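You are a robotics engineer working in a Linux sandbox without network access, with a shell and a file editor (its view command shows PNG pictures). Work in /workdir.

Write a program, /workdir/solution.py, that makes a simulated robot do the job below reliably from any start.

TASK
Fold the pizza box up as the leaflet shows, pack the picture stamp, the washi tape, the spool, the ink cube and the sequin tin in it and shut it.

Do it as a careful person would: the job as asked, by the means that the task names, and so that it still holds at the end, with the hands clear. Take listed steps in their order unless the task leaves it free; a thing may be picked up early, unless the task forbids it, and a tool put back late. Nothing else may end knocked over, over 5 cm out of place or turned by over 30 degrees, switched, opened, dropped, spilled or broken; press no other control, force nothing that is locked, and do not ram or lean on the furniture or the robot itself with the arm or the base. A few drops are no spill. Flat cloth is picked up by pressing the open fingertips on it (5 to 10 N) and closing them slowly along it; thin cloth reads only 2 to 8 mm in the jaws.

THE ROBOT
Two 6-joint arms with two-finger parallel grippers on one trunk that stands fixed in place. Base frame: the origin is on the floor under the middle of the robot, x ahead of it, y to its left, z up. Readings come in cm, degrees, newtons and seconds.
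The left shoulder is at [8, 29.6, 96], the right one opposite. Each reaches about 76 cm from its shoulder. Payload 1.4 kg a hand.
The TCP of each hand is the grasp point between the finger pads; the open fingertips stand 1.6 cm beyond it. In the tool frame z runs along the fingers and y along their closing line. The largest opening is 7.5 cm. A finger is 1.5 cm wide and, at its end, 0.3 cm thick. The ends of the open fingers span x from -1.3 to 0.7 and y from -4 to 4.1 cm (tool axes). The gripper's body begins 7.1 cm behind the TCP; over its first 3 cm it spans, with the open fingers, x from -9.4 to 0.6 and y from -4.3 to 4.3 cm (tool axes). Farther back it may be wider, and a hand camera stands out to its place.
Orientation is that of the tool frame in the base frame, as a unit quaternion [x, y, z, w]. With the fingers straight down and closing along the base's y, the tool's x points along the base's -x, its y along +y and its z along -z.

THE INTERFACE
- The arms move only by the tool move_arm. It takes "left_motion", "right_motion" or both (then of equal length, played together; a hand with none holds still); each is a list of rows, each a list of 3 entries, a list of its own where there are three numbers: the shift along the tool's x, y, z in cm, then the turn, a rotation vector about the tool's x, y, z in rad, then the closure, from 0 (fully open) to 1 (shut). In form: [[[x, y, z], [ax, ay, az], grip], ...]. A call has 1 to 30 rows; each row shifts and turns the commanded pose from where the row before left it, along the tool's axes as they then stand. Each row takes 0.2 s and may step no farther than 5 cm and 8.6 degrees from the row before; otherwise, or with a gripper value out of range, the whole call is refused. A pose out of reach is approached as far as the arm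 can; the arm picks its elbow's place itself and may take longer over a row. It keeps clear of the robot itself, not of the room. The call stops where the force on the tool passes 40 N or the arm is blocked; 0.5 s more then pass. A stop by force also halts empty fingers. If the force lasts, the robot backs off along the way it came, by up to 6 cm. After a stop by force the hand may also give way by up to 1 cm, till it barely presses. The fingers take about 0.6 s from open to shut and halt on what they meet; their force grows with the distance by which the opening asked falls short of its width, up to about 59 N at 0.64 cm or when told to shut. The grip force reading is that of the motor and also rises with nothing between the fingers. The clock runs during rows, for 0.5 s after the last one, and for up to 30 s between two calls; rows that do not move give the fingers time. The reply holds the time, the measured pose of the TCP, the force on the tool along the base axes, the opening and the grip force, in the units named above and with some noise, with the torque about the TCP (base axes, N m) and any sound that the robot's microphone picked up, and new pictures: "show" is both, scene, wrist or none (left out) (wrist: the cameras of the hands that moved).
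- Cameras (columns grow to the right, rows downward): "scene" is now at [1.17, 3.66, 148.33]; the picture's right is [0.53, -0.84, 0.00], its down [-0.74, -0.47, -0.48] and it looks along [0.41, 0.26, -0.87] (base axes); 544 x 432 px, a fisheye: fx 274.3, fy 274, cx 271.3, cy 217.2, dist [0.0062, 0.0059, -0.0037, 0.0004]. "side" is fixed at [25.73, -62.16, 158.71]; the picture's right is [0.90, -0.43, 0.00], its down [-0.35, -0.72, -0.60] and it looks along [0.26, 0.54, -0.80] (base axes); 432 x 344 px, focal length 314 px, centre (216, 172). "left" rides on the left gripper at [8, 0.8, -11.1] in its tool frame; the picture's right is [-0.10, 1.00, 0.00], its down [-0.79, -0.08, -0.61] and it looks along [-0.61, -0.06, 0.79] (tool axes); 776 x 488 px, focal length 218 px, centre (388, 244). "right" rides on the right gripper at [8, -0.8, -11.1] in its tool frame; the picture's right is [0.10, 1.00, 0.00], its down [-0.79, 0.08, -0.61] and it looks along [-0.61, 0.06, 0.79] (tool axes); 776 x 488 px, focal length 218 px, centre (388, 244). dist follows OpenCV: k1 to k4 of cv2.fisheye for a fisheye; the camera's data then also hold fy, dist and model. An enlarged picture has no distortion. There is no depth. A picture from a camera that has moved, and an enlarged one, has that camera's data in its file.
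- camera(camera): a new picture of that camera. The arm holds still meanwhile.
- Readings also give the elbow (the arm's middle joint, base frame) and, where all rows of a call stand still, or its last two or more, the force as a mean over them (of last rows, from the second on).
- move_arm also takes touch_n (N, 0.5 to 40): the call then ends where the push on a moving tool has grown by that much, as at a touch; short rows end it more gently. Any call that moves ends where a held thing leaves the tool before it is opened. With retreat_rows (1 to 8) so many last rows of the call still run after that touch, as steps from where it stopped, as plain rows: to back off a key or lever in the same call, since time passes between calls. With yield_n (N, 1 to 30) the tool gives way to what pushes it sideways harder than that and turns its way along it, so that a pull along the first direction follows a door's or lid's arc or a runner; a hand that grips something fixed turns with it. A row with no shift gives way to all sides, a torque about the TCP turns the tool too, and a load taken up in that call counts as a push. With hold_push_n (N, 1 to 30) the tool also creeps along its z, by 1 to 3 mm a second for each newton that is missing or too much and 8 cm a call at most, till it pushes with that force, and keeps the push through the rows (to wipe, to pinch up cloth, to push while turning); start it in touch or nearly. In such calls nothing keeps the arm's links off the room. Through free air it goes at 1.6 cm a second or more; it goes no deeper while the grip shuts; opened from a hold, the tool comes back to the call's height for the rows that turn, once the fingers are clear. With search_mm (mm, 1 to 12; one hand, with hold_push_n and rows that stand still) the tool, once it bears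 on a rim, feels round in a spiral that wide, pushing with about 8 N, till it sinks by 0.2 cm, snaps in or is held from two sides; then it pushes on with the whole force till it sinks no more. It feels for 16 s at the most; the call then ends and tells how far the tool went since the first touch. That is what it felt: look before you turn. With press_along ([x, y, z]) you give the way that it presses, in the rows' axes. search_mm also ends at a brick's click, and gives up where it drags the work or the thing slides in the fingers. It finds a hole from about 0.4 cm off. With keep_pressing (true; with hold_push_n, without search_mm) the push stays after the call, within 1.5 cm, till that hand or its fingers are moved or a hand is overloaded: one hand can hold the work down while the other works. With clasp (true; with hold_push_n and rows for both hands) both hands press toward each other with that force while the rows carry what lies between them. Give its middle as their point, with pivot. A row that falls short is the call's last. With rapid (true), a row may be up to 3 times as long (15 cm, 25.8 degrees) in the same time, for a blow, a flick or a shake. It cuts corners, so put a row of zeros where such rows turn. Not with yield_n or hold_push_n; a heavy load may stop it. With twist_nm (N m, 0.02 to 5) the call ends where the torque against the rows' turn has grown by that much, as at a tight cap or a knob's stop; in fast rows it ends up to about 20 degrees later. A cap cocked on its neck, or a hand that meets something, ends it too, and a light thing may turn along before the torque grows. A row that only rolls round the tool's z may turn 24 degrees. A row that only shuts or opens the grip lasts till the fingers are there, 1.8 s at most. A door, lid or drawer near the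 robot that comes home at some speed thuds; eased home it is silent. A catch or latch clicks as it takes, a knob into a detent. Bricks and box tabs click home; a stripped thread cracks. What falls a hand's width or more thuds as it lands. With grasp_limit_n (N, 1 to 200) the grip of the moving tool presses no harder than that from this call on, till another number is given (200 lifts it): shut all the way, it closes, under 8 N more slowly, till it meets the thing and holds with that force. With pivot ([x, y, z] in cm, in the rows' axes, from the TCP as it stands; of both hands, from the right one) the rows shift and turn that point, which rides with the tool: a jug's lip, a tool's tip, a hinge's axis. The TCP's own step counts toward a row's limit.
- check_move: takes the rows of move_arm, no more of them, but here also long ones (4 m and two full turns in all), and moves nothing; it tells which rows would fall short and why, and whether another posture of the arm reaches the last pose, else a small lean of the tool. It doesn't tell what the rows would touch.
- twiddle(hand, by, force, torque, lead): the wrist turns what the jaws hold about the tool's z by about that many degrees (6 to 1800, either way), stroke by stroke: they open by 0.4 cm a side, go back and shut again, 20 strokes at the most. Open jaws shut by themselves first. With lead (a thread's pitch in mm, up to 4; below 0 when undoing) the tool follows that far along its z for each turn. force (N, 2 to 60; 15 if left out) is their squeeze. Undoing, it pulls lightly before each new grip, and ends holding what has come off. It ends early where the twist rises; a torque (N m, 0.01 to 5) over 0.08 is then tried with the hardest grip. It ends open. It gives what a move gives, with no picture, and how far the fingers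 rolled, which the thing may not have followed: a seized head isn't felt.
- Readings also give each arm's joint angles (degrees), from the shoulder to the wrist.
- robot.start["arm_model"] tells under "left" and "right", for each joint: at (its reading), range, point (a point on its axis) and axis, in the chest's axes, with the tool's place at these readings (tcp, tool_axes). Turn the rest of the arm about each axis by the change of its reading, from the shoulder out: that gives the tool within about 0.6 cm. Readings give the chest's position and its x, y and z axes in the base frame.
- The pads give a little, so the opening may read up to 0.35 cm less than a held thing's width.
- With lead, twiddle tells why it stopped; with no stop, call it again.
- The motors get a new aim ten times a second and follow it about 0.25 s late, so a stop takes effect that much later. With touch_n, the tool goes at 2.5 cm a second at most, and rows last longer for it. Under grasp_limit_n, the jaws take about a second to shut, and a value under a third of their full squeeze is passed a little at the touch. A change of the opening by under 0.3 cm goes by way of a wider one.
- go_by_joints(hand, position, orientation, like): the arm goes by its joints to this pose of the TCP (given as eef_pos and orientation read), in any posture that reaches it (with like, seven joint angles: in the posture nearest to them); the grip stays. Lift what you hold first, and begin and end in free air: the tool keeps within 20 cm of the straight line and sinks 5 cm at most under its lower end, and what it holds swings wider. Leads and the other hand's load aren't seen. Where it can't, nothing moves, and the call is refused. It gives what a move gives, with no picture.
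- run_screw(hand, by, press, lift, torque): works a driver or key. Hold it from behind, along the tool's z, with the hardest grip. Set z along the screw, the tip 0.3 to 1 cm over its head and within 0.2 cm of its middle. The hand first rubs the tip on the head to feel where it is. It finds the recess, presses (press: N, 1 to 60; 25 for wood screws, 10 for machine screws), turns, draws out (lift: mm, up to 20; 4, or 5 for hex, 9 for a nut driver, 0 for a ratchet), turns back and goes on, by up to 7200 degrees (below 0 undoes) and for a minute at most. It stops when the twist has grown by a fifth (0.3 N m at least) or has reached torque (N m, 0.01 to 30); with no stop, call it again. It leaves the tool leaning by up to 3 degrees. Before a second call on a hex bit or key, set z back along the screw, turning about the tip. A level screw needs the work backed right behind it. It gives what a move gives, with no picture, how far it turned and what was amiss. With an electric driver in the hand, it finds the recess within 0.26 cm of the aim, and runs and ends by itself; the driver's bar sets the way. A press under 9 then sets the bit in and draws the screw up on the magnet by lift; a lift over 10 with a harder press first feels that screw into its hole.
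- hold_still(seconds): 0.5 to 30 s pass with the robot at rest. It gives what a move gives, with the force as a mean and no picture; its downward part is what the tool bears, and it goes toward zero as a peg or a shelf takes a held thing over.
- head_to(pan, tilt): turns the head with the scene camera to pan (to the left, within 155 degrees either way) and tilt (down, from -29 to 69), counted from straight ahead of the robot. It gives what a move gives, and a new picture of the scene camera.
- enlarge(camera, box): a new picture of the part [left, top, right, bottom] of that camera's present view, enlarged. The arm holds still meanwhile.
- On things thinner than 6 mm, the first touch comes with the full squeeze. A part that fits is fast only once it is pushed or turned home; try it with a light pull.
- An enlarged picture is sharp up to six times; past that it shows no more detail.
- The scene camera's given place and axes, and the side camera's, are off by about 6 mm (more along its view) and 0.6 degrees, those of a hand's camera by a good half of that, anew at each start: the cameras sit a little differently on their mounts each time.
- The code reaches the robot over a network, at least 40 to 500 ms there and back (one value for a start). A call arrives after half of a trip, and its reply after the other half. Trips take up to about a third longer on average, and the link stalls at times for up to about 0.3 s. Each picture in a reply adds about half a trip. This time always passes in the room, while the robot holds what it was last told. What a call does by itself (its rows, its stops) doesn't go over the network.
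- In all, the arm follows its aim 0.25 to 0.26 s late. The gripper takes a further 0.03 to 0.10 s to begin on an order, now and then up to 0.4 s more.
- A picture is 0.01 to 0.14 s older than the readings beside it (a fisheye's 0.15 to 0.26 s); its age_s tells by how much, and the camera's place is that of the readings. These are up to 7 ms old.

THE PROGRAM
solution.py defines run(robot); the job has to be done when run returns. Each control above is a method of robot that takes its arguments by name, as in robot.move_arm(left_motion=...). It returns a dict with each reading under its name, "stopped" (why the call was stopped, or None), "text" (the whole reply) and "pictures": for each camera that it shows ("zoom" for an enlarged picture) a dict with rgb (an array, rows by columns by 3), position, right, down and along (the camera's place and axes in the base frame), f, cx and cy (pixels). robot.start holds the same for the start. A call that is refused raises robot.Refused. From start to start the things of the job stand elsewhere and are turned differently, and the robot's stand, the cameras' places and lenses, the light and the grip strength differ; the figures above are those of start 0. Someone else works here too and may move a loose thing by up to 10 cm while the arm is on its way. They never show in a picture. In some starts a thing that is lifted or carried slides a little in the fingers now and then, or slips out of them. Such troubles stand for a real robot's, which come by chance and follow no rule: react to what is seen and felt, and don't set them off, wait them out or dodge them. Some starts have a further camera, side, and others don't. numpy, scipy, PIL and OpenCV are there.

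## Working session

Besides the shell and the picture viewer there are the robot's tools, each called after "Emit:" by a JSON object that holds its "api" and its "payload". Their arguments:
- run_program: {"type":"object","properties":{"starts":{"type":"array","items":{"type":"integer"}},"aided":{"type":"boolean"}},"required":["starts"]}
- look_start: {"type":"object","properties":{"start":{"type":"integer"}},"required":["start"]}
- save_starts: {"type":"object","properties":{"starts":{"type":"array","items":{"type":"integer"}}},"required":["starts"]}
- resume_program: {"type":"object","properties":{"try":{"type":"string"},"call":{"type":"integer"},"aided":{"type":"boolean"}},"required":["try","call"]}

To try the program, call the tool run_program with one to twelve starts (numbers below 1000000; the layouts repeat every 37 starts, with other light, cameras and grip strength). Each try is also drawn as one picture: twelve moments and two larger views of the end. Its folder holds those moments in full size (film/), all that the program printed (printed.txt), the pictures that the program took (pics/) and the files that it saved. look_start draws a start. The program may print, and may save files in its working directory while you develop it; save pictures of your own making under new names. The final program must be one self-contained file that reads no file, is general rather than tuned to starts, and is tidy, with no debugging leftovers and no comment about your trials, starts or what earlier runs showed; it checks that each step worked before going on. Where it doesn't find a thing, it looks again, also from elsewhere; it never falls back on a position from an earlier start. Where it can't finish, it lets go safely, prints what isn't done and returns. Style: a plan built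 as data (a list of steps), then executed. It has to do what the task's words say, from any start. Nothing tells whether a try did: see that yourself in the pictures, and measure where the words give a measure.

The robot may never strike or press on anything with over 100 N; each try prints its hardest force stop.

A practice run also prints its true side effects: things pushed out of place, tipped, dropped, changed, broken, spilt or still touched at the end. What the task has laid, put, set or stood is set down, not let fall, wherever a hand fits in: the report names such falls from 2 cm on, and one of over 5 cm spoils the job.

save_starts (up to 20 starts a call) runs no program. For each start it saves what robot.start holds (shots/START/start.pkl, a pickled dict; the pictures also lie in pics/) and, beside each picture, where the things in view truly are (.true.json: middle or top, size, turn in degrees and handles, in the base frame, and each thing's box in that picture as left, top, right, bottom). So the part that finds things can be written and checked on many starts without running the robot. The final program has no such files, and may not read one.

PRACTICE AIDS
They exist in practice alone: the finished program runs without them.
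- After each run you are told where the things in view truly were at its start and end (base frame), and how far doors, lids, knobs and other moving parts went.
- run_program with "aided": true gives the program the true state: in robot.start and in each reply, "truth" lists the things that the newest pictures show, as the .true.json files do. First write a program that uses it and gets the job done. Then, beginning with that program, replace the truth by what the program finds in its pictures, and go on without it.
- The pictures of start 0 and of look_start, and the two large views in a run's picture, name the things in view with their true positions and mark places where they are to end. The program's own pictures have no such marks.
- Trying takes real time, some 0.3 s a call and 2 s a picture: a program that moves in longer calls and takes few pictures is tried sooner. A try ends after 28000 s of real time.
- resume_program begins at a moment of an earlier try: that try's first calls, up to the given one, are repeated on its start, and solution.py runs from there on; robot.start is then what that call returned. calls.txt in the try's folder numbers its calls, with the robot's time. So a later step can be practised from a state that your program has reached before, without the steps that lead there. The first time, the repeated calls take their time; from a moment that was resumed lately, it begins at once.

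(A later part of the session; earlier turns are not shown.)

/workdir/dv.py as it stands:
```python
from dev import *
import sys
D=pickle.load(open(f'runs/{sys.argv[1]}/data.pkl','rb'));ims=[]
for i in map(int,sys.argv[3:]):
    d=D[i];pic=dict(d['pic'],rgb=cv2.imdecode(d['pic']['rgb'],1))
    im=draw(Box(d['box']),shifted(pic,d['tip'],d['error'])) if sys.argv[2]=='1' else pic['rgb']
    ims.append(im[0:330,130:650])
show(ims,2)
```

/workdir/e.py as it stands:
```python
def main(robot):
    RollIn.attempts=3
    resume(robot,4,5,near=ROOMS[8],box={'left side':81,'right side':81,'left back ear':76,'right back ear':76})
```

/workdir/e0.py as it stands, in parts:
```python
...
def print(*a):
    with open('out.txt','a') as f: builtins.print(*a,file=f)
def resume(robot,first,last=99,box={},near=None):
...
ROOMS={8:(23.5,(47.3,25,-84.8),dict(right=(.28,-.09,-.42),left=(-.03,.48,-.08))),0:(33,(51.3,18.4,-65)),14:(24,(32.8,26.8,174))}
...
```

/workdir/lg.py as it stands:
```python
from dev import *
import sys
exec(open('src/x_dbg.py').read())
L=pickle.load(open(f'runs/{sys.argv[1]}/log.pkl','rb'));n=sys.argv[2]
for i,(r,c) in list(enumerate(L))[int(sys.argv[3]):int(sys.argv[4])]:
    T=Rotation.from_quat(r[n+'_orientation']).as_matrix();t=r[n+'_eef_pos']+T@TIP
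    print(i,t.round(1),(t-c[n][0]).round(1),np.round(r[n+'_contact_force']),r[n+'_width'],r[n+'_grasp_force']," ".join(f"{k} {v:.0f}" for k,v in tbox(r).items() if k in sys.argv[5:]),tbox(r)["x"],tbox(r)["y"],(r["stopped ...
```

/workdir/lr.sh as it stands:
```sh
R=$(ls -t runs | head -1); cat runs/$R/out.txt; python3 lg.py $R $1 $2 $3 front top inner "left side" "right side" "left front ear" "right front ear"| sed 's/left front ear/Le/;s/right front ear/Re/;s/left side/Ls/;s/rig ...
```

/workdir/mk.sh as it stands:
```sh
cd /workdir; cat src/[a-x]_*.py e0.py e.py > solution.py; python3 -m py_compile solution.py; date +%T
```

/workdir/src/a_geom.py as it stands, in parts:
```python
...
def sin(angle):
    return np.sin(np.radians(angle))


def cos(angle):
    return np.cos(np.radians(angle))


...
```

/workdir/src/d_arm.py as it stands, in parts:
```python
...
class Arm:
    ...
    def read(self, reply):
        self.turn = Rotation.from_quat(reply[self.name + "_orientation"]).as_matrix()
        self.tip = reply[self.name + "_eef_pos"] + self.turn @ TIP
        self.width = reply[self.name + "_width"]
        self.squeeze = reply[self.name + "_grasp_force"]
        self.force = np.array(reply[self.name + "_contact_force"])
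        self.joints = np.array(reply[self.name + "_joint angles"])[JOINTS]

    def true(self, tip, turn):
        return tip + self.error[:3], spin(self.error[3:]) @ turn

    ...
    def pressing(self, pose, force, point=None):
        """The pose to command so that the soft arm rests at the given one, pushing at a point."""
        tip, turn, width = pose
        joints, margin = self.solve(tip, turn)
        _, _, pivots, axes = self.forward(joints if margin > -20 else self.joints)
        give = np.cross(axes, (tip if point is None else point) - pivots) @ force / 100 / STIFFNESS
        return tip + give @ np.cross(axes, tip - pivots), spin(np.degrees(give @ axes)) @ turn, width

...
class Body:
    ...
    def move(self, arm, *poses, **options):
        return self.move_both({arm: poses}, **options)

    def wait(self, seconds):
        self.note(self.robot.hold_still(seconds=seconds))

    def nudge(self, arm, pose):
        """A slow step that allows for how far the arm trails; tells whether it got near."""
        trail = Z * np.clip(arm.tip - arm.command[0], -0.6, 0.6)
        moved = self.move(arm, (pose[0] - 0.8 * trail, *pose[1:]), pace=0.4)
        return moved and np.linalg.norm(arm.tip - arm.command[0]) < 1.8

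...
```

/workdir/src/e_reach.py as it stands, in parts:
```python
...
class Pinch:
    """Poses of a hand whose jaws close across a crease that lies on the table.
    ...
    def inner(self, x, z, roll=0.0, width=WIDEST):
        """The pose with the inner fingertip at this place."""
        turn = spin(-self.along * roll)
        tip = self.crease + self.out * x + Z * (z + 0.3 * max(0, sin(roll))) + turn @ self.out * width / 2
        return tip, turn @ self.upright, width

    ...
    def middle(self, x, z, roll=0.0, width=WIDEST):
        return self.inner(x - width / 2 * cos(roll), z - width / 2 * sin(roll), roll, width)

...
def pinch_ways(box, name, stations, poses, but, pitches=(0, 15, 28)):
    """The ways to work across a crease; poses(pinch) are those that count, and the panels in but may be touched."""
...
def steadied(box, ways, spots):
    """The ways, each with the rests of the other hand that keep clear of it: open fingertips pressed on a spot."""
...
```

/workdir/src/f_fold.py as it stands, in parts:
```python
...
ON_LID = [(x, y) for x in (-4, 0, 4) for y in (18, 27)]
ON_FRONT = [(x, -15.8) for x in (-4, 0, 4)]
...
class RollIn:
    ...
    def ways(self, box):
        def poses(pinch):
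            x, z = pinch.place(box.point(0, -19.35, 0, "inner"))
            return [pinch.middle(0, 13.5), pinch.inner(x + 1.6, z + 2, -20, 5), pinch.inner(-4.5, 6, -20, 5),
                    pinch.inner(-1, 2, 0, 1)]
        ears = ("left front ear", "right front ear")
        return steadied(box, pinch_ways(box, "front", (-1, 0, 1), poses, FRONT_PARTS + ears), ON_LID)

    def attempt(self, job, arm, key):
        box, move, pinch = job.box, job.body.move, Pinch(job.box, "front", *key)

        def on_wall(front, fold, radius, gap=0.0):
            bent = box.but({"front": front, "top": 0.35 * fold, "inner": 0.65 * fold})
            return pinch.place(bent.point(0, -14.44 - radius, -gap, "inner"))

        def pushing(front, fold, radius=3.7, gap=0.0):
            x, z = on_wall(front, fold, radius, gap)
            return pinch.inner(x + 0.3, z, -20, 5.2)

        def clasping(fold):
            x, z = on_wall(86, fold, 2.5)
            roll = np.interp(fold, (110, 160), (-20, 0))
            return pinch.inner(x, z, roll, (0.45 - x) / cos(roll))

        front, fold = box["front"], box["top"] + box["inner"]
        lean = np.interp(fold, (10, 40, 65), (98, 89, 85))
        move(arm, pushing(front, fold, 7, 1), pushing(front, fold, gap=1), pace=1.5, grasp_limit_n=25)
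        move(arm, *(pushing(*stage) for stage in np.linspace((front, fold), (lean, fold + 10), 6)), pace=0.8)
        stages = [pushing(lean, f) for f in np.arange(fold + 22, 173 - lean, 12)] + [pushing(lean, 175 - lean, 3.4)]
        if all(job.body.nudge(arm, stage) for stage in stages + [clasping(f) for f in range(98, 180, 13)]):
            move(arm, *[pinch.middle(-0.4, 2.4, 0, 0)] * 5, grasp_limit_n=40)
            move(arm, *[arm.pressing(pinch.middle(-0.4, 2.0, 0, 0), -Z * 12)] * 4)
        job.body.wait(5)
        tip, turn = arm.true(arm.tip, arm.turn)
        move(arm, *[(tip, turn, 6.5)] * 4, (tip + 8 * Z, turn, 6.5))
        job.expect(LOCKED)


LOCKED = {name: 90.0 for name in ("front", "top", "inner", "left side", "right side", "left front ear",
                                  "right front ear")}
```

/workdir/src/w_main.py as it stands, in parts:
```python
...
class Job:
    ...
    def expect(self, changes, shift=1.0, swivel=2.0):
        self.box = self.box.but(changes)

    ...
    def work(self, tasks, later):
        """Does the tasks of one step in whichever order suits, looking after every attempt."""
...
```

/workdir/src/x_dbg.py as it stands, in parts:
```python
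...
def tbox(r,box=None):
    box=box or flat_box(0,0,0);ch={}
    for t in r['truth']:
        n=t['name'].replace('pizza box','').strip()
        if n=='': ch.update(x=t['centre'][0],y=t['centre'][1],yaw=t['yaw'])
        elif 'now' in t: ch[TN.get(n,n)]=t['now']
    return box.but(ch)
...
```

```bash
cd /workdir && ls runs/047_start8 runs/047_start8/film; sh lr.sh left 0 70
```

```text
runs/047_start8:
calls.txt
data.pkl
film
film.png
log.pkl
out.txt
pics
printed.txt
solution.py

runs/047_start8/film:
00_386s.png
01_386s.png
02_389s.png
03_389s.png
04_410s.png
05_410s.png
06_432s.png
07_432s.png
08_455s.png
09_455s.png
10_472s.png
11_472s.png
 L0 c3/1 t391 r m0.8 x 36.3 y -7.0 yaw 170 front 48 inner 11 Rside 81 Rfear 79 Rbear 76 Lside 81 Lfear 76 Lbear 76
 L3 c22/17 t425 l m0.8 front 54 top 14 inner 26 Lfear 79
 L4 c35/29 t449 l m0.9 inner 40
 L5 c48/41 t472 l m0.9 inner 50 Rfear 81 Lfear 81
TROUBLE the inner wall did not come right in 3 attempts
0 [38.5 5.1 88.8] [0. 0. 0.] [ 1. -0. -1.] 7.47 0.0 front 48 top 1 inner 11 Rs 0 Re 79 Ls 0 Le 76 36.3 -7.0 
1 [38.5 5.1 88.9] [0. 0. 0.] [ 1. -1. -1.] 7.47 0.1 front 48 top 1 inner 11 Rs 0 Re 79 Ls 0 Le 76 36.3 -7.0 
2 [37.8 1.5 88.1] [-0. -0. 0.3] [ 3. -3. -0.] 7.47 0.0 front 48 top 1 inner 11 Rs 0 Re 79 Ls 0 Le 76 36.3 -7.0 
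3 [37.1 2.4 88.2] [0. 0. 0.3] [-6. 6. -2.] 7.47 0.0 front 48 top 1 inner 11 Rs 0 Re 79 Ls 0 Le 76 36.3 -7.0 
4 [38.7 11.6 80.8] [0.1 0.1 0.4] [ 0. -1. 2.] 5.16 0.0 front 48 top 1 inner 11 Rs 0 Re 79 Ls 0 Le 76 36.3 -7.0 
5 [36.9 2.7 82.8] [-0.1 0.3 0.4] [-2. 4. 0.] 5.12 0.1 front 91 top 7 inner 17 Rs 0 Re 92 Ls 0 Le 92 36.3 -7.0 
6 [36.7 1.9 82.1] [-0.2 0.2 0.4] [-3. 4. 3.] 5.12 0.1 front 92 top 12 inner 23 Rs 0 Re 97 Ls 0 Le 96 36.3 -7.0 
7 [36.6 1.3 81.6] [-0.2 0.2 0.5] [-3. 3. 6.] 5.14 0.0 front 94 top 15 inner 26 Rs 0 Re 106 Ls 0 Le 104 36.3 -7.0 
8 [36.5 0.6 80.8] [-0.2 -0.1 0.5] [-0. 1. 5.] 5.14 0.1 front 94 top 26 inner 29 Rs 0 Re 106 Ls 0 Le 104 36.3 -7.0 
9 [36.4 0.2 80.2] [-0.3 -0.2 0.6] [-2. 3. 4.] 5.14 0.0 front 94 top 30 inner 34 Rs 0 Re 108 Ls 0 Le 107 36.3 -7.0 
10 [36.4 0.2 79.8] [-0.2 -0.4 0.9] [-1. 0. 7.] 5.17 0.8 front 94 top 30 inner 38 Rs 0 Re 108 Ls 0 Le 108 36.3 -7.0 
11 [36.5 0.3 79.8] [-0.3 -0.9 0.9] [ 6. -3. 5.] 3.13 1.1 front 94 top 31 inner 38 Rs 0 Re 107 Ls 0 Le 107 36.3 -7.0 
12 [36.4 0.3 79.7] [-0.4 -1. 1.3] [ 3. -0. 12.] 3.14 2.0 front 94 top 31 inner 38 Rs 0 Re 107 Ls 0 Le 107 36.3 -7.0 
13 [36.3 0.4 79.5] [-0.5 -1. 1.6] [-1. 5. 17.] 2.95 5.6 front 94 top 29 inner 46 Rs 0 Re 107 Ls 0 Le 107 36.3 -7.0 
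14 [36.4 0.4 79.4] [-0.5 -0.9 1.4] [ 1. 2. 13.] 2.94 5.0 front 94 top 29 inner 51 Rs 0 Re 107 Ls 0 Le 108 36.3 -7.0 
15 [36.1 0.6 87.4] [-0.3 0.2 0. ] [-0. 1. -3.] 6.47 0.1 front 54 top 14 inner 26 Rs 0 Re 79 Ls 0 Le 79 36.3 -7.0 
16 [36.8 2.3 88.2] [-0.2 0.1 0.2] [-0. 0. -0.] 7.46 0.2 front 54 top 14 inner 26 Rs 0 Re 79 Ls 0 Le 79 36.3 -7.0 
17 [38.2 9.3 82.2] [-0. 0.1 0.2] [-4. 2. 2.] 5.18 0.1 front 54 top 14 inner 26 Rs 0 Re 79 Ls 0 Le 79 36.3 -7.0 
18 [37. 2.5 82.1] [-0.1 0.1 0.3] [-6. 4. 0.] 5.18 0.1 front 82 top 18 inner 31 Rs 0 Re 87 Ls 0 Le 87 36.3 -7.0 
19 [36.8 1.9 81.3] [-0.1 0.1 0.4] [0. 1. 3.] 5.18 0.2 front 83 top 22 inner 38 Rs 0 Re 88 Ls 0 Le 88 36.3 -7.0 
20 [36.7 1.3 80.6] [-0.2 -0.1 0.5] [-2. 2. 4.] 5.2 0.0 front 86 top 24 inner 43 Rs 0 Re 88 Ls 0 Le 89 36.3 -7.0 
21 [36.7 1. 80. ] [-0.2 -0.5 0.8] [-1. -0. 5.] 5.2 1.0 front 87 top 24 inner 50 Rs 0 Re 91 Ls 0 Le 92 36.3 -7.0 
22 [36.6 0.7 79.8] [-0.2 -0.7 0.8] [ 6. -3. 4.] 3.15 2.1 front 89 top 24 inner 53 Rs 0 Re 94 Ls 0 Le 95 36.3 -7.0 
23 [36.6 0.7 79.6] [-0.3 -0.7 1.2] [-1. 0. 8.] 3.2 3.3 front 90 top 24 inner 54 Rs 0 Re 95 Ls 0 Le 95 36.3 -7.0 
24 [36.5 0.7 79.3] [-0.3 -0.8 1.2] [-2. 3. 9.] 2.94 5.0 front 92 top 21 inner 67 Rs 0 Re 97 Ls 0 Le 98 36.3 -7.0 
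25 [36.5 0.8 79.2] [-0.4 -0.8 1.6] [-0. 5. 17.] 2.58 3.1 front 92 top 21 inner 71 Rs 0 Re 97 Ls 0 Le 98 36.3 -7.0 
26 [36.5 0.8 79.2] [-0.4 -0.8 1.5] [-0. 2. 18.] 2.58 3.3 front 92 top 23 inner 71 Rs 0 Re 97 Ls 0 Le 98 36.3 -7.0 
27 [36.5 0.9 87.5] [-0. 0.1 0.3] [-1. 0. -3.] 6.52 0.0 front 54 top 14 inner 40 Rs 0 Re 80 Ls 0 Le 80 36.3 -7.0 
28 [36.9 2.4 88.4] [-0.1 0.1 0.4] [-3. 4. -2.] 7.51 0.0 front 54 top 14 inner 40 Rs 0 Re 80 Ls 0 Le 80 36.3 -7.0 
29 [37.8 8. 82.5] [-0.1 -0. 0.4] [-0. -0. 2.] 5.19 0.1 front 54 top 14 inner 40 Rs 0 Re 80 Ls 0 Le 80 36.3 -7.0 
30 [36.7 2. 81.5] [-0.1 0.1 0.3] [-3. 2. 1.] 5.19 0.1 front 79 top 17 inner 47 Rs 0 Re 87 Ls 0 Le 87 36.3 -7.0 
31 [36.6 1.6 80.7] [-0.1 0.1 0.5] [0. 0. 4.] 5.19 0.2 front 78 top 21 inner 57 Rs 0 Re 86 Ls 0 Le 86 36.3 -7.0 
32 [36.7 1.4 79.8] [-0.1 -0.1 0.6] [0. 0. 3.] 5.22 0.1 front 77 top 24 inner 65 Rs 0 Re 86 Ls 0 Le 86 36.3 -7.0 
33 [36.5 1.1 79.6] [-0.2 -0.1 0.6] [-2. 1. 6.] 3.34 1.7 front 83 top 23 inner 66 Rs 0 Re 88 Ls 0 Le 89 36.3 -7.0 
34 [36.5 0.9 79.3] [-0.2 -0.3 0.8] [ 1. -0. 6.] 3.16 2.5 front 88 top 20 inner 70 Rs 0 Re 93 Ls 0 Le 94 36.3 -7.0 
35 [36.5 0.6 79.1] [-0.2 -0.7 1. ] [ 4. -0. 10.] 3.02 8.6 front 92 top 20 inner 73 Rs 0 Re 99 Ls 0 Le 99 36.3 -7.0 
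36 [36.4 0.8 79.2] [-0.3 -0.6 1.5] [ 4. 3. 17.] 2.68 9.0 front 92 top 17 inner 78 Rs 0 Re 98 Ls 0 Le 99 36.3 -7.0 
37 [36.4 0.9 79.2] [-0.4 -0.7 1.8] [ 2. 4. 23.] 2.47 19.4 front 92 top 14 inner 83 Rs 0 Re 98 Ls 0 Le 98 36.3 -7.0 
38 [36.5 1.1 79.1] [-0.3 -0.5 1.7] [ 1. 2. 22.] 2.18 4.9 front 91 top 17 inner 88 Rs 0 Re 96 Ls 0 Le 97 36.3 -7.0 
39 [36.2 1.3 87.1] [-0.3 0.3 0. ] [ 0. 1. -2.] 6.53 0.0 front 53 top 14 inner 50 Rs 0 Re 81 Ls 0 Le 81 36.3 -7.0 
40 [36.7 2.3 88.4] [-0.2 0.1 0.4] [-4. 4. -0.] 7.5 0.0 front 53 top 14 inner 50 Rs 0 Re 81 Ls 0 Le 81 36.3 -7.0 
```

View /workdir/runs/047_start8/film.png

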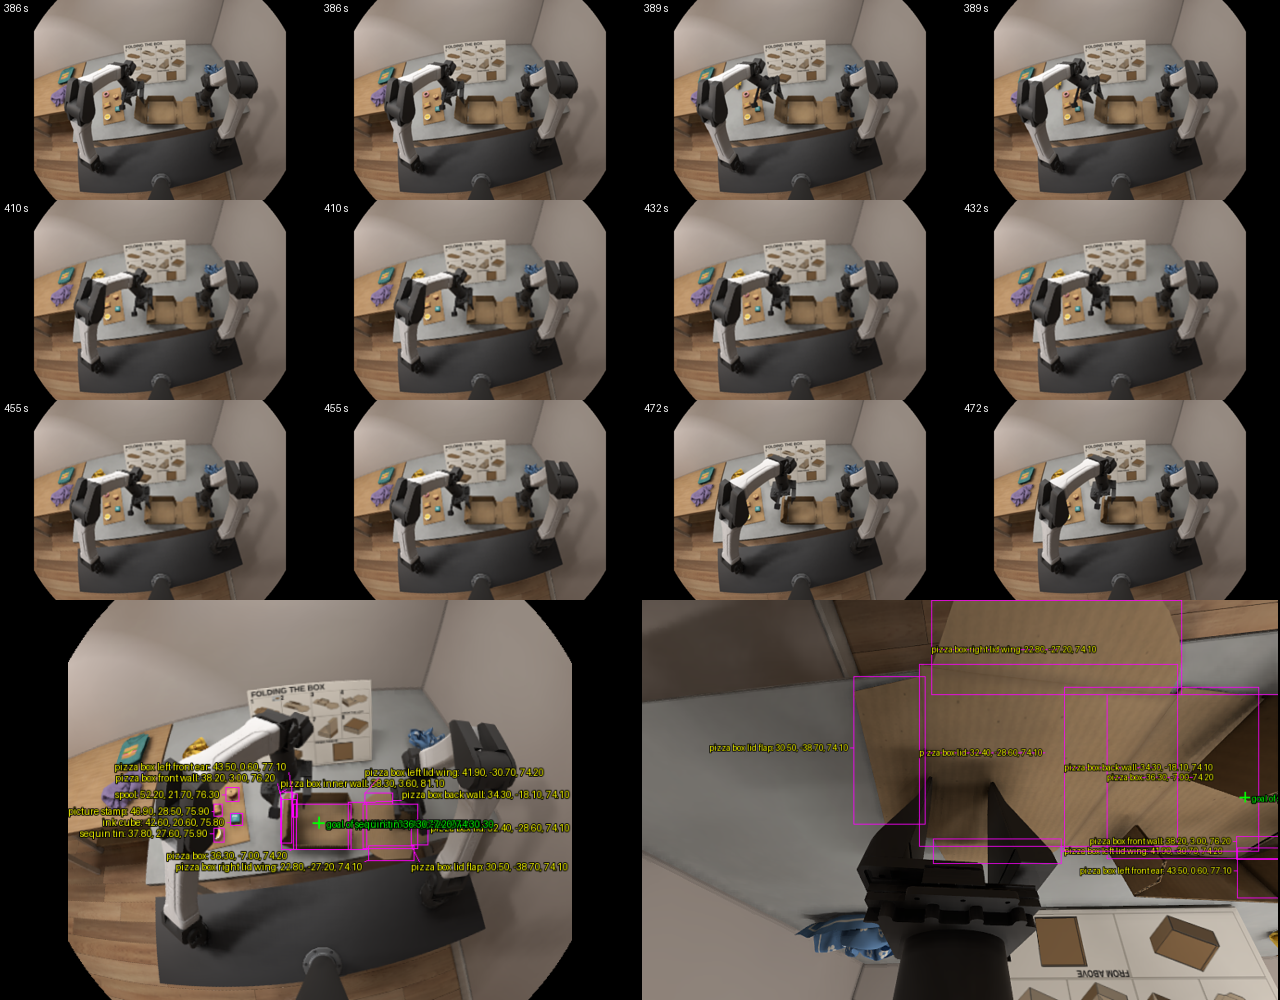

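```bash
cd /workdir && python3 dv.py 047_start8 0 1 3 4 5; cat runs/040_start8/out.txt; python3 lg.py 040_start8 left 50 100 front top inner "left front ear" "right front ear" "left side" "right side"| sed 's/left front ear/Le/;s/right front ear/Re/;s/left side/Ls/;s/right side/Rs/;s/  */ /g' | cut -c1-150
```

```text
 L0 c4/2 t229 l m0.9 x 38.8 y -10.9 yaw 180 Rside 80 Lside 81
 L2 c13/9 t251 r m0.9 Rbear 77
 L4 c21/15 t273 r m0.9 Lbear 76
shift right (0, -1, 0) [ 39. -11. 180.] [ 37.  -5. 170.]
 L6 c31/23 t291 r m0.9 x 36.8 y -5.3 yaw 169
 L8 c40/30 t314 l m0.9 Rfear 77
 L10 c48/36 t335 l m0.8 Lfear 76
done turn the ears in
mount left [ 0.06  0.41 -0.08]
 L12 c62/47 t360 l m0.9 x 36.3 y -7.0 inner 8 Lfear 70
done lift the front edge
 L15 c74/56 t388 l m0.8 front 48 inner 11 Rfear 79 Lfear 76
done raise the front wall
  !! 72 stopped in row 3 (left hand): the force  []
  !! 73 stopped in row 4 (left hand): the force  []
  !! 75 stopped in row 2 (left hand): the force  []
 L18 c98/77 t419 l m0.7 x 38.9 y 1.7 front 90 top 14 inner 122 Rside 85 Rfear 90 Lside 85 Lfear 90
 L19 c101/79 t422 l m0.7 y 4.7 yaw 167 front 86 top 27 inner 97
 L20 c111/88 t438 l m0.7 y 5.9 yaw 169 front 42 inner 72 Rside 81 Rfear 79 Lside 81 Lfear 77
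shift left (0, 1, 0) [ 38.   6. 169.] [ 38.  -0. 169.]
 L22 c122/97 t456 r m0.9 x 38.3 y 0.3
  !! 107 stopped in row 2 (left hand): the force  []
 L24 c137/110 t479 l m0.5 front 38 top 24 Rside 90 Lside 90
  !! 119 stopped in row 4 (left hand): the held t []
 L26 c151/122 t498 l m0.5 y -0.4 front 25
TROUBLE the inner wall did not come right in 4 attempts
50 [38.9 8.1 76. ] [-0. 0.3 -0.1] [1. 3. 2.] 7.49 0.5 front 1 top 1 inner 10 Rs 0 Re 77 Ls 0 Le 70 36.3 -7.0 
51 [36.9 -2.6 83.6] [-1.3 -6.5 1.8] [-3. 5. 1.] 7.49 0.3 front 87 top 8 inner 18 Rs 0 Re 89 Ls 0 Le 89 36.3 -7.0 
52 [38.1 3. 82.2] [-0.1 -0.9 0.3] [0. 0. 0.] 7.44 0.1 front 55 top 2 inner 12 Rs 0 Re 79 Ls 0 Le 77 36.3 -7.0 
53 [38.2 3.8 81.7] [-0. -0. -0.2] [ 6. -4. -1.] 7.44 0.2 front 50 top 2 inner 11 Rs 0 Re 79 Ls 0 Le 76 36.3 -7.0 
54 [38.6 6.2 85.5] [-0.1 -0.3 -0.2] [ 6. -2. -1.] 7.44 0.1 front 48 top 1 inner 11 Rs 0 Re 79 Ls 0 Le 76 36.3 -7.0 
55 [38.5 5.1 88.8] [ 0.1 -0.1 -0.2] [ 2. -2. -1.] 7.44 0.1 front 48 top 1 inner 11 Rs 0 Re 79 Ls 0 Le 76 36.3 -7.0 
56 [39.6 11.6 84.7] [-0. -0.2 0.1] [ 7. -4. -1.] 4.82 0.0 front 48 top 1 inner 11 Rs 0 Re 79 Ls 0 Le 76 36.3 -7.0 
57 [40.7 11.9 85.4] [ 0. -0. 0.1] [-4. 1. 0.] 4.51 0.0 front 48 top 1 inner 11 Rs 0 Re 79 Ls 0 Le 76 36.3 -7.0 
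58 [40.7 12. 82.4] [-0.2 -0.2 0.2] [ 3. -1. 1.] 4.51 0.0 front 48 top 1 inner 11 Rs 0 Re 79 Ls 0 Le 76 36.3 -7.0 
59 [39.3 3.6 84.5] [-0.1 0.1 0.2] [-4. 4. 1.] 4.5 0.1 front 85 top 5 inner 16 Rs 0 Re 88 Ls 0 Le 88 36.3 -7.0 
60 [39.1 2.8 83.7] [0. 0.4 0.1] [-6. 6. -0.] 4.78 0.1 front 91 top 7 inner 17 Rs 0 Re 92 Ls 0 Le 92 36.3 -7.0 
61 [39. 2.1 83.4] [0. 0.5 0.3] [-2. 5. 2.] 4.78 0.2 front 92 top 11 inner 21 Rs 0 Re 95 Ls 0 Le 94 36.3 -7.0 
62 [38.8 1.6 82.7] [-0.1 0.6 0.4] [-3. 5. 3.] 4.77 0.0 front 94 top 14 inner 24 Rs 0 Re 108 Ls 0 Le 106 36.3 -7.0 
63 [38.7 0.9 81.8] [-0.2 0.3 0.3] [-7. 8. 3.] 4.78 0.0 front 95 top 28 inner 26 Rs 0 Re 110 Ls 0 Le 107 36.3 -7.0 
64 [38.6 0.6 81.1] [-0.2 0.1 0.6] [1. 1. 8.] 4.78 0.2 front 95 top 33 inner 33 Rs 0 Re 109 Ls 0 Le 109 36.3 -7.0 
65 [38.5 0.1 80.6] [-0.3 -0.1 1. ] [-1. 3. 12.] 3.92 0.1 front 95 top 30 inner 43 Rs 0 Re 110 Ls 0 Le 110 36.3 -7.0 
66 [38.4 0.2 80.2] [-0.3 -0.2 1.4] [-1. 4. 20.] 4.04 0.0 front 95 top 26 inner 53 Rs 0 Re 110 Ls 0 Le 110 36.3 -7.0 
67 [38.3 -0.2 79.8] [-0.5 -0.8 1.7] [ 1. 2. 24.] 3.13 0.0 front 95 top 25 inner 57 Rs 0 Re 111 Ls 0 Le 111 36.3 -7.0 
68 [38.2 0. 79.5] [-0.6 -0.9 2. ] [ 4. -2. 28.] 2.6 8.8 front 94 top 29 inner 56 Rs 0 Re 111 Ls 0 Le 112 36.3 -7.0 
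69 [38.2 0.5 79.1] [-0.7 -0.8 2. ] [ 1. -1. 28.] 1.73 5.8 front 94 top 33 inner 52 Rs 0 Re 112 Ls 0 Le 112 36.3 -7.0 
70 [38.3 0.9 79.1] [-0.7 -0.8 2. ] [ 1. -1. 28.] 0.0 7.3 front 94 top 43 inner 40 Rs 0 Re 114 Ls 0 Le 114 36.3 -7.0 
71 [38.4 0.6 79.8] [-0.7 -1.3 3.9] [ 3. 0. 14.] 0.0 0.1 front 93 top 46 inner 36 Rs 0 Re 109 Ls 0 Le 108 36.3 -7.0 stopped in row 3 (
72 [38.3 1.5 79.8] [-0.7 -0.2 -5.2] [ 2. 0. 13.] 2.99 0.1 front 92 top 45 inner 39 Rs 0 Re 104 Ls 0 Le 105 36.0 -7.5 stopped in row 4 (
73 [38.3 2.6 78.5] [-1.3 -2.5 1.4] [ 0. -4. 29.] 4.52 3.7 front 92 top 46 inner 46 Rs 0 Re 104 Ls 0 Le 104 35.9 -7.7 
74 [37.9 1.7 79.2] [-1.7 -3.5 2.1] [ 1. -2. 8.] 4.89 0.6 front 90 top 46 inner 49 Rs 0 Re 95 Ls 0 Le 95 35.6 -7.8 stopped in row 2 (
75 [38. 2.5 78.4] [-1.6 -2.6 1.3] [-3. -5. 23.] 4.66 4.7 front 88 top 40 inner 84 Rs 0 Re 89 Ls 0 Le 89 35.6 -7.8 
76 [41.7 9. 75.9] [ 2.1 3.9 -1.2] [-7. 4. 2.] 4.18 34.0 front 90 top 14 inner 121 Rs 85 Re 90 Ls 85 Le 90 38.9 1.7 
77 [43.1 14.2 78.9] [ 2.2 3.3 -0. ] [ 2. -2. 0.] 4.54 3.8 front 87 top 27 inner 100 Rs 85 Re 89 Ls 85 Le 89 40.4 7.7 
78 [41.2 11.1 78.9] [ 0.2 0.2 -0. ] [-8. 4. -0.] 4.59 6.3 front 86 top 27 inner 97 Rs 85 Re 89 Ls 85 Le 89 38.5 4.7 
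79 [40.6 13.1 79.6] [0.3 0.2 0.4] [-0. 0. 1.] 4.61 5.5 front 86 top 27 inner 97 Rs 85 Re 89 Ls 85 Le 89 37.7 6.6 
80 [40.3 11.9 78.8] [0.2 0.3 0.1] [-2. 2. 1.] 4.55 4.6 front 86 top 27 inner 98 Rs 85 Re 89 Ls 85 Le 89 37.6 5.5 
81 [40.4 12.1 80.1] [ 0.3 0.3 -0. ] [ 5. -4. -4.] 4.26 21.5 front 88 top 12 inner 116 Rs 85 Re 89 Ls 85 Le 89 37.6 5.2 
82 [40.3 12.4 79.6] [ 0.1 0.3 -0. ] [ 2. -2. -2.] 4.26 21.1 front 88 top 12 inner 116 Rs 85 Re 89 Ls 85 Le 89 37.5 5.6 
83 [40.4 12.8 79.2] [0.2 0.3 0. ] [-7. 4. -1.] 4.23 21.3 front 88 top 12 inner 116 Rs 85 Re 89 Ls 85 Le 89 37.6 5.9 
84 [40.6 13.2 79.2] [0.3 0.4 0. ] [ 8. -5. -3.] 2.03 22.2 front 90 top 38 inner 126 Rs 87 Re 90 Ls 87 Le 90 37.7 5.4 
85 [40.6 13.2 78.2] [ 0.2 0.3 -0. ] [ 8. -5. -4.] 0.85 38.1 front 91 top 57 inner 122 Rs 88 Re 90 Ls 88 Le 90 37.7 5.0 
86 [40.6 12.7 87.2] [ 0.3 -0.1 0. ] [ 4. -3. 0.] 3.03 1.9 front 88 top 36 inner 112 Rs 87 Re 90 Ls 87 Le 90 38.2 6.2 
87 [41.2 16.6 79.1] [ 0.1 0.3 -0.2] [-4. 1. 2.] 4.47 0.1 front 42 top 26 inner 76 Rs 81 Re 79 Ls 81 Le 77 38.5 5.9 
88 [41.2 16.6 79.1] [ 0.1 0.3 -0.2] [-0. 1. 1.] 4.47 0.1 front 42 top 26 inner 70 Rs 81 Re 79 Ls 81 Le 77 38.5 5.9 
89 [41.2 16.6 79.1] [ 0.1 0.3 -0.2] [-1. 1. 1.] 4.47 0.2 front 42 top 26 inner 70 Rs 81 Re 79 Ls 81 Le 77 38.5 5.9 
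90 [41.2 16.6 79.1] [ 0.1 0.3 -0.2] [ 1. -0. 2.] 4.47 0.0 front 42 top 26 inner 70 Rs 81 Re 79 Ls 81 Le 77 38.5 5.9 
91 [29.3 8.2 81.9] [ 0.1 0.2 -0. ] [-2. 4. 0.] 3.36 0.0 front 42 top 26 inner 70 Rs 81 Re 79 Ls 0 Le 77 38.5 5.9 
92 [30.3 8. 77.8] [0.1 0.1 0. ] [ 2. -2. 0.] 0.21 53.1 front 42 top 26 inner 70 Rs 81 Re 79 Ls 0 Le 77 38.2 5.8 
93 [30.3 2.3 77.9] [0.1 0.4 0.1] [-1. 5. 2.] 0.21 52.8 front 42 top 26 inner 70 Rs 81 Re 79 Ls 0 Le 77 38.3 0.3 
94 [30.2 2.3 77.8] [ 0.1 0.4 -0.1] [ 1. -0. -1.] 3.4 0.1 front 42 top 26 inner 70 Rs 81 Re 79 Ls 0 Le 77 38.3 0.3 
95 [29.6 2.4 81.7] [ 0.1 0.4 -0.2] [ 0. 1. -2.] 3.4 0.0 front 42 top 26 inner 70 Rs 81 Re 79 Ls 0 Le 77 38.3 0.3 
96 [29.6 2.4 81.7] [ 0.1 0.3 -0.2] [ 0. -0. -2.] 3.4 0.0 front 42 top 0 inner 70 Rs 81 Re 79 Ls 0 Le 0 38.3 0.3 
97 [29.6 2.3 81.7] [ 0.1 0.3 -0.2] [ 0. -1. -2.] 3.4 0.2 front 0 top 0 inner 70 Rs 81 Re 79 Ls 0 Le 0 38.3 0.3 
98 [41.4 13.6 83.9] [0.5 0.3 0.1] [-4. 3. 0.] 4.52 0.0 front 42 top 26 inner 70 Rs 0 Re 79 Ls 0 Le 77 38.3 0.3 
99 [40.8 13.6 80.7] [0.3 0.3 0.1] [ 1. -0. 1.] 4.52 0.0 front 42 top 26 inner 70 Rs 0 Re 79 Ls 0 Le 77 38.3 0.3 
```

View /workdir/pics/m.png

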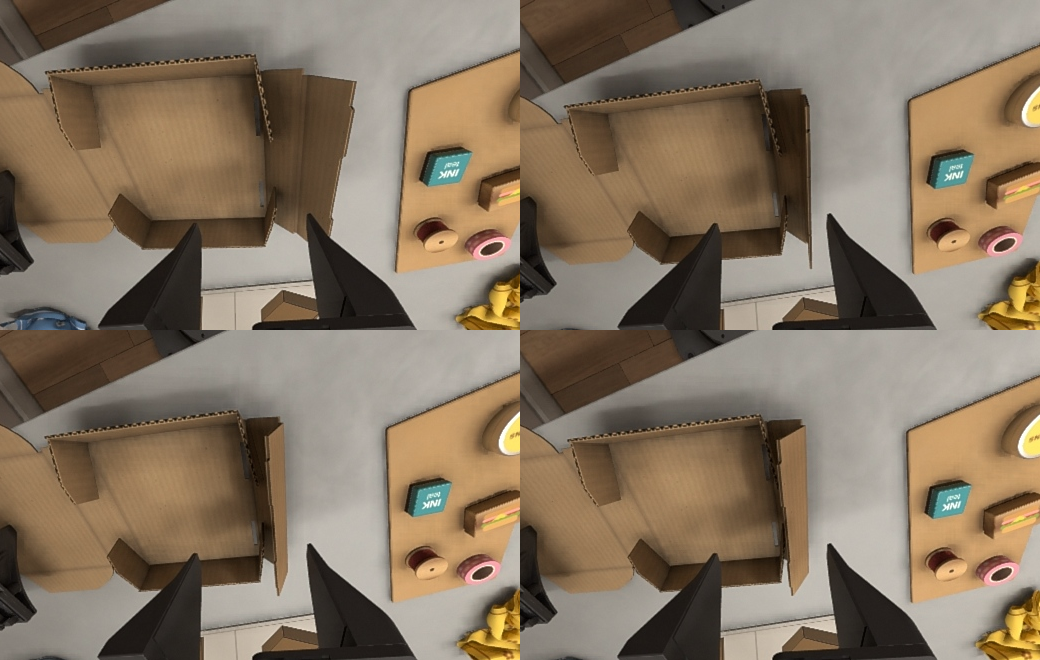

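```bash
cd /workdir && python3 - <<'E'
s=open('src/f_fold.py').read()
a=s.index("        def clasping(fold):");b=s.index("        job.expect(LOCKED)")
s=s[:a]+'''        def clasping(fold):
            x, z = on_wall(np.interp(fold, (135, 175), (83, 88)), fold, 3.3)
            roll = np.interp(fold, (130, 165), (-20, 0))
            return pinch.inner(x, z, roll, (np.interp(fold, (135, 175), (1.3, 0.3)) - x) / cos(roll))

        front, fold = box["front"], box["top"] + box["inner"]
        lean = np.interp(fold, (10, 40, 65), (98, 87, 85))
        move(arm, pushing(front, fold, 7, 1), pushing(front, fold, gap=1), pace=1.5, grasp_limit_n=25)
        move(arm, *(pushing(*stage) for stage in np.linspace((front, fold), (lean, fold + 10), 6)), pace=0.8)
        stages = [pushing(lean, f) for f in np.arange(fold + 22, 173 - lean, 12)]
        stages += [pushing(min(lean, 175 - f + 5) if f < 95 else 85, f, 3.5) for f in (88, 98, 108, 118, 128)]
        if all(job.body.nudge(arm, stage) for stage in stages + [clasping(f) for f in range(138, 180, 10)]):
            move(arm, *[pinch.middle(-0.4, 2.0, 0, 0)] * 5, grasp_limit_n=15)
            for f in (8, 16, 24, 30):
                move(arm, *[arm.pressing(pinch.middle(-0.4, 1.8, 0, 0), -Z * f)] * 4)
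        job.body.wait(3)
        tip, turn = arm.true(arm.tip, arm.turn)
        move(arm, *[(tip, turn, 6.5)] * 4, (tip + 8 * Z, turn, 6.5))
'''+s[b:]
open('src/f_fold.py','w').write(s)
E
sh mk.sh
```

```text
16:05:45
```

Emit:
{"api": "resume_program", "payload": {"try": "040_start8", "call": 173, "aided": true}}

```text
start 8: the program ran to its end; ended at 463 s after 47 calls; force stops 0; side effects: swap box lid is still touched; picture: runs/048_start8/film.png
truly, at the start (base frame, cm): pizza box middle [39.3, -10.4, 74.1], turned 179.0 degrees; picture stamp middle [46.9, 28.5, 75.9], turned -79.0 degrees; pizza box inside top [39.3, -10.6, 74.3], turned 179.0 degrees; washi tape middle [56.1, 29.5, 75.7], turned -85.0 degrees; spool middle [52.2, 21.7, 76.3], turned -85.0 degrees; ink cube middle [42.6, 20.6, 75.8], turned -94.0 degrees; sequin tin middle [37.8, 27.6, 75.9], turned -85.0 degrees; pizza box right side middle [28.6, -10.2, 74.1], turned to -0.0 degrees (shut 90.0, open 0.0); pizza box right front ear middle [28.9, 1.1, 74.1], turned to -0.0 degrees (shut 90.0, open 0.0); pizza box front wall middle [39.6, 0.8, 74.1], turned to -0.0 degrees (shut 90.0, open 0.0); pizza box wall top middle [39.6, 3.7, 74.1], turned to -0.0 degrees (shut 90.0, open 0.0); pizza box right back ear middle [28.4, -21.4, 74.1], turned to 0.0 degrees (shut 90.0, open 0.0); pizza box inner wall middle [39.7, 6.6, 74.1], turned to -0.0 degrees (shut 90.0, open 0.0); pizza box back wall middle [39.1, -21.6, 74.1], turned to -0.0 degrees (shut 90.0, open 0.0); pizza box left side middle [50.0, -10.6, 74.1], turned to -0.0 degrees (shut 90.0, open 0.0); pizza box left front ear middle [50.3, 0.6, 74.1], turned to -0.0 degrees (shut 90.0, open 0.0)
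truly, at the end (base frame, cm): pizza box middle [36.3, -7.0, 74.2], turned 170.0 degrees; picture stamp middle [46.9, 28.5, 75.9], turned -79.0 degrees; pizza box inside top [36.3, -7.2, 74.3], turned 170.0 degrees; washi tape middle [56.1, 29.5, 75.7], turned -85.0 degrees; spool middle [52.2, 21.7, 76.3], turned -85.0 degrees; ink cube middle [42.6, 20.6, 75.8], turned -94.0 degrees; sequin tin middle [37.8, 27.6, 75.9], turned -85.0 degrees; pizza box lid middle [32.4, -28.6, 74.1], turned to 0.2 degrees (shut 90.0, open 0.0); pizza box lid flap middle [30.6, -38.7, 74.1], turned to 0.1 degrees (shut 90.0, open 0.0); pizza box inner wall middle [38.4, 4.0, 81.3], turned to 40.5 degrees (shut 90.0, open 0.0); pizza box left lid wing middle [41.9, -30.7, 74.2], turned to 0.2 degrees (shut 90.0, open 0.0); pizza box right lid wing middle [22.8, -27.2, 74.1], turned to 0.1 degrees (shut 90.0, open 0.0); pizza box right front ear middle [32.3, 2.7, 77.1], turned to 80.6 degrees (shut 90.0, open 0.0); pizza box front wall middle [38.2, 3.0, 76.2], turned to 53.6 degrees (shut 90.0, open 0.0); pizza box left front ear middle [43.5, 0.6, 77.1], turned to 80.6 degrees (shut 90.0, open 0.0); pizza box back wall middle [34.3, -18.1, 74.2], turned to -0.3 degrees (shut 90.0, open 0.0)
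truly, parts that move: pizza box right side turns from 90 (shut) to 0 (open) degrees: -0 at the start, -0 to 80.3 on the way, 80.3 at the end; pizza box right front ear turns from 90 (shut) to 0 (open) degrees: -0 at the start, -0 to 108.5 on the way, 80.6 at the end; pizza box front wall turns from 90 (shut) to 0 (open) degrees: -0 at the start, -0 to 94.5 on the way, 53.6 at the end; pizza box wall top turns from 90 (shut) to 0 (open) degrees: -0 at the start, -0 to 30.7 on the way, 13.1 at the end; pizza box right back ear turns from 90 (shut) to 0 (open) degrees: 0 at the start, 0 to 0 on the way, 0 at the end; pizza box inner wall turns from 90 (shut) to 0 (open) degrees: -0 at the start, -0 to 72.5 on the way, 40.5 at the end; pizza box back wall turns from 90 (shut) to 0 (open) degrees: -0 at the start, -0.3 to -0 on the way, -0.3 at the end; pizza box left side turns from 90 (shut) to 0 (open) degrees: -0 at the start, -0 to -0 on the way, -0 at the end
```

```bash
cd /workdir && sh lr.sh left 8 70 | sed 's/Rs 0 //;s/Ls 0 //;s/36.3 -7.0//'
```

```text
 L0 c3/1 t391 r m0.7 x 36.3 y -7.0 yaw 170 front 48 inner 11 Rside 81 Rfear 79 Rbear 76 Lside 81 Lfear 76 Lbear 76
 L3 c21/16 t421 l m0.9 front 54 top 13 inner 24 Lfear 78
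 L4 c34/28 t442 l m0.9 inner 37 Lfear 80
 L5 c47/40 t463 l m0.9 inner 40 Rfear 81
TROUBLE the inner wall did not come right in 3 attempts
8 [36.5 0.7 80.8] [-0.2 -0.1 0.5] [-0. 1. 5.] 5.14 0.5 front 94 top 26 inner 28 Re 107 Le 105  
9 [36.5 0.3 80.2] [-0.3 -0.2 0.6] [0. 1. 5.] 5.14 0.4 front 94 top 30 inner 32 Re 108 Le 107  
10 [36.6 0.3 79.7] [-0.2 -0.7 1. ] [0. 1. 6.] 5.17 0.4 front 94 top 31 inner 38 Re 108 Le 108  
11 [36.7 0.4 79.5] [-0.3 -1.2 1. ] [ 3. -3. 7.] 5.21 1.6 front 94 top 31 inner 39 Re 108 Le 108  
12 [36.6 0.3 79.3] [-0.3 -1.4 1.4] [ 0. 0. 10.] 5.21 1.4 front 94 top 28 inner 44 Re 108 Le 109  
13 [36.6 0.3 79.1] [-0.3 -1.4 1.2] [-0. -0. 7.] 5.21 1.7 front 94 top 28 inner 48 Re 108 Le 109  
14 [36.4 0.3 87.4] [-0.1 0. 0.3] [-3. 2. -2.] 6.47 0.0 front 54 top 13 inner 24 Re 79 Le 78  
15 [36.9 2.3 88.2] [-0.2 0. 0.3] [-6. 5. -1.] 7.49 0.1 front 54 top 13 inner 24 Re 79 Le 78  
16 [38.2 9.7 82.1] [-0.1 0.2 0.2] [ 1. -0. 1.] 5.14 0.1 front 54 top 13 inner 24 Re 79 Le 78  
17 [36.9 2.8 82.2] [-0.2 0.2 0.3] [-3. 3. 1.] 5.14 0.1 front 83 top 16 inner 27 Re 88 Le 87  
18 [36.8 2.1 81.3] [-0.2 0.1 0.3] [-3. 2. 2.] 5.14 0.3 front 85 top 20 inner 33 Re 88 Le 88  
19 [36.8 1.7 80.8] [-0.2 0. 0.4] [0. 1. 4.] 5.15 0.1 front 87 top 22 inner 38 Re 90 Le 90  
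20 [36.6 1.1 80.1] [-0.3 -0.3 0.6] [0. 1. 5.] 5.15 0.4 front 90 top 24 inner 44 Re 95 Le 96  
21 [36.7 0.9 79.7] [-0.2 -0.6 0.7] [ 0. -2. 5.] 5.16 1.0 front 91 top 24 inner 47 Re 97 Le 98  
22 [36.8 0.9 79.5] [-0.2 -0.9 0.9] [ 0. -1. 7.] 5.19 1.3 front 92 top 25 inner 49 Re 98 Le 99  
23 [36.7 0.8 79.1] [-0.3 -1. 1.1] [ 0. -0. 8.] 5.17 1.9 front 92 top 22 inner 57 Re 98 Le 99  
24 [36.6 0.7 78.6] [-0.4 -1.2 1.3] [-1. 1. 11.] 5.18 2.1 front 92 top 19 inner 67 Re 98 Le 99  
25 [36.6 0.7 78.4] [-0.4 -1.2 1.1] [ 0. -0. 8.] 5.18 1.6 front 92 top 22 inner 68 Re 98 Le 99  
26 [36.7 0.7 86.7] [ 0. -0. 0.2] [-2. 2. -2.] 6.5 0.0 front 54 top 13 inner 37 Re 80 Le 80  
27 [37. 2.5 88.3] [-0. 0.2 0.4] [-8. 6. -2.] 7.5 0.0 front 54 top 13 inner 37 Re 80 Le 80  
28 [37.8 8.5 82.4] [-0.2 0. 0.3] [ 0. -1. 2.] 5.23 0.0 front 54 top 13 inner 37 Re 80 Le 80  
29 [36.7 2.3 81.6] [-0.2 0.1 0.2] [-3. 4. 2.] 5.23 0.0 front 81 top 16 inner 42 Re 87 Le 87  
30 [36.6 1.9 81. ] [-0.2 0.1 0.5] [-0. 1. 2.] 5.23 0.1 front 81 top 19 inner 49 Re 87 Le 87  
31 [36.6 1.4 80. ] [-0.2 -0.1 0.5] [0. 0. 3.] 5.21 0.1 front 81 top 23 inner 59 Re 87 Le 87  
32 [36.6 1.3 79.8] [-0.2 -0.3 0.5] [-0. 1. 3.] 5.21 0.9 front 81 top 24 inner 61 Re 87 Le 87  
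33 [36.6 1.1 79.4] [-0.2 -0.5 0.7] [ 0. -1. 5.] 5.23 0.9 front 83 top 24 inner 64 Re 89 Le 90  
34 [36.6 0.8 78.9] [-0.3 -0.9 1. ] [ 0. -1. 6.] 5.24 1.4 front 87 top 22 inner 67 Re 94 Le 95  
35 [36.6 0.5 78.5] [-0.3 -1.3 1.2] [-0. -1. 8.] 5.24 1.3 front 90 top 21 inner 70 Re 98 Le 99  
36 [36.6 0.3 78.1] [-0.3 -1.7 1.4] [-0. -2. 9.] 5.24 2.5 front 92 top 21 inner 71 Rs 80 Re 102 Le 102  
37 [36.5 0.4 78.1] [-0.3 -1.6 1.3] [-2. -1. 8.] 5.25 2.2 front 92 top 22 inner 72 Rs 80 Re 101 Le 101  
38 [36.2 0.3 86.1] [-0.3 -0. 0. ] [-1. 0. -2.] 6.53 0.0 front 54 top 13 inner 40 Re 81 Le 81  
39 [36.8 2.2 88.2] [-0.2 -0.1 0.3] [ 4. -1. 1.] 7.49 0.0 front 54 top 13 inner 40 Re 81 Le 81  
```

```bash
cd /workdir && cp e.py e_roll.py && cat > e.py <<'E'
class Over:
    attempts=1
    def __init__(s,name): s.name=name;s.n=0
    def done(s,job): return s.n
    def at(s,pinch,a,r=4.3): return pinch.middle(r*cos(a)+.45*sin(a),r*sin(a),0,0.0)
    def ways(s,box):
        return steadied(box,pinch_ways(box,s.name,(-3,0,3),lambda p:[p.middle(2,8,0,7.5),s.at(p,70),s.at(p,150)],(s.name,)),ON_LID+ON_FRONT)
    def attempt(s,job,arm,key):
        s.n=1;p=Pinch(job.box,s.name,*key);move=job.body.move;print(arm.name,key)
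        move(arm,p.middle(2.5,8,0,0),p.middle(2.5,4,0,0),*(s.at(p,a) for a in range(75,141,13)),pace=.8)
        for f in (5,12,20,28):
            move(arm,*[arm.pressing(s.at(p,142),-Z*f-p.out*.2*f)]*5,pace=.5)
            print(f,tbox(job.body.reply)[s.name],arm.force,arm.tip-arm.command[0])
        job.body.wait(8);print(tbox(job.body.reply)[s.name])
        move(arm,*(s.at(p,a) for a in range(140,60,-13)),p.middle(2.5,8,0,0),pace=.8)
def main(robot):
    job=resume(robot,0,0,near=ROOMS[8])
    job.work([Over('left side'),Over('right side')],[])
E
sh mk.sh
```

```text
16:09:19
```

Emit:
{"api": "resume_program", "payload": {"try": "036_start8", "call": 100, "aided": true}}

```text
start 8: the program ran to its end; ended at 308 s after 32 calls; force stops 0; side effects: swap box front is still touched; swap box roll is still touched; swap box inner is still touched; picture: runs/049_start8/film.png
truly, at the start (base frame, cm): pizza box middle [39.3, -10.4, 74.1], turned 179.0 degrees; picture stamp middle [46.9, 28.5, 75.9], turned -79.0 degrees; pizza box inside top [39.3, -10.6, 74.3], turned 179.0 degrees; washi tape middle [56.1, 29.5, 75.7], turned -85.0 degrees; spool middle [52.2, 21.7, 76.3], turned -85.0 degrees; ink cube middle [42.6, 20.6, 75.8], turned -94.0 degrees; sequin tin middle [37.8, 27.6, 75.9], turned -85.0 degrees; pizza box right side middle [28.6, -10.2, 74.1], turned to -0.0 degrees (shut 90.0, open 0.0); pizza box right front ear middle [28.9, 1.1, 74.1], turned to -0.0 degrees (shut 90.0, open 0.0); pizza box front wall middle [39.6, 0.8, 74.1], turned to -0.0 degrees (shut 90.0, open 0.0); pizza box wall top middle [39.6, 3.7, 74.1], turned to -0.0 degrees (shut 90.0, open 0.0); pizza box right back ear middle [28.4, -21.4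, 74.1], turned to 0.0 degrees (shut 90.0, open 0.0); pizza box inner wall middle [39.7, 6.6, 74.1], turned to -0.0 degrees (shut 90.0, open 0.0); pizza box back wall middle [39.1, -21.6, 74.1], turned to -0.0 degrees (shut 90.0, open 0.0); pizza box left side middle [50.0, -10.6, 74.1], turned to -0.0 degrees (shut 90.0, open 0.0); pizza box left front ear middle [50.3, 0.6, 74.1], turned to -0.0 degrees (shut 90.0, open 0.0)
truly, at the end (base frame, cm): pizza box middle [39.8, -11.6, 74.2], turned -180.0 degrees; picture stamp middle [46.9, 28.5, 75.9], turned -79.0 degrees; pizza box inside top [39.8, -11.8, 74.4], turned -180.0 degrees; washi tape middle [56.1, 29.5, 75.7], turned -85.0 degrees; spool middle [52.2, 21.7, 76.3], turned -85.0 degrees; ink cube middle [42.6, 20.6, 75.8], turned -94.0 degrees; sequin tin middle [37.8, 27.6, 75.9], turned -85.0 degrees; pizza box inner wall middle [39.7, 5.3, 74.1], turned to 0.5 degrees (shut 90.0, open 0.0); pizza box wall top middle [39.7, 2.5, 74.1], turned to 0.4 degrees (shut 90.0, open 0.0); pizza box front wall middle [39.8, -0.4, 74.2], turned to -0.7 degrees (shut 90.0, open 0.0); pizza box right side middle [31.3, -11.7, 76.8], turned to 80.9 degrees (shut 90.0, open 0.0); pizza box right front ear middle [31.2, -0.4, 76.7], turned to -0.6 degrees (shut 90.0, open 0.0); pizza box left front ear middle [48.4, -0.3, 76.7], turned to -0.8 degrees (shut 90.0, open 0.0); pizza box right back ear middle [31.3, -22.8, 76.7], turned to -0.6 degrees (shut 90.0, open 0.0); pizza box back wall middle [39.9, -22.8, 74.2], turned to -0.8 degrees (shut 90.0, open 0.0); pizza box left side middle [48.4, -11.6, 76.7], turned to 80.4 degrees (shut 90.0, open 0.0)
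truly, parts that move: pizza box right side turns from 90 (shut) to 0 (open) degrees: -0 at the start, -0 to 120.2 on the way, 80.9 at the end; pizza box right front ear turns from 90 (shut) to 0 (open) degrees: -0 at the start, -0.7 to -0 on the way, -0.6 at the end; pizza box front wall turns from 90 (shut) to 0 (open) degrees: -0 at the start, -1.2 to 0.3 on the way, -0.7 at the end; pizza box wall top turns from 90 (shut) to 0 (open) degrees: -0 at the start, -0.1 to 14 on the way, 0.4 at the end; pizza box right back ear turns from 90 (shut) to 0 (open) degrees: 0 at the start, -0.6 to 0 on the way, -0.6 at the end; pizza box inner wall turns from 90 (shut) to 0 (open) degrees: -0 at the start, -0.1 to 6.4 on the way, 0.5 at the end; pizza box back wall turns from 90 (shut) to 0 (open) degrees: -0 at the start, -2.2 to 0.2 on the way, -0.8 at the end; pizza box left side turns from 90 (shut) to 0 (open) degrees: -0 at the start, -0 to 107.5 on the way, 80.4 at the end
```

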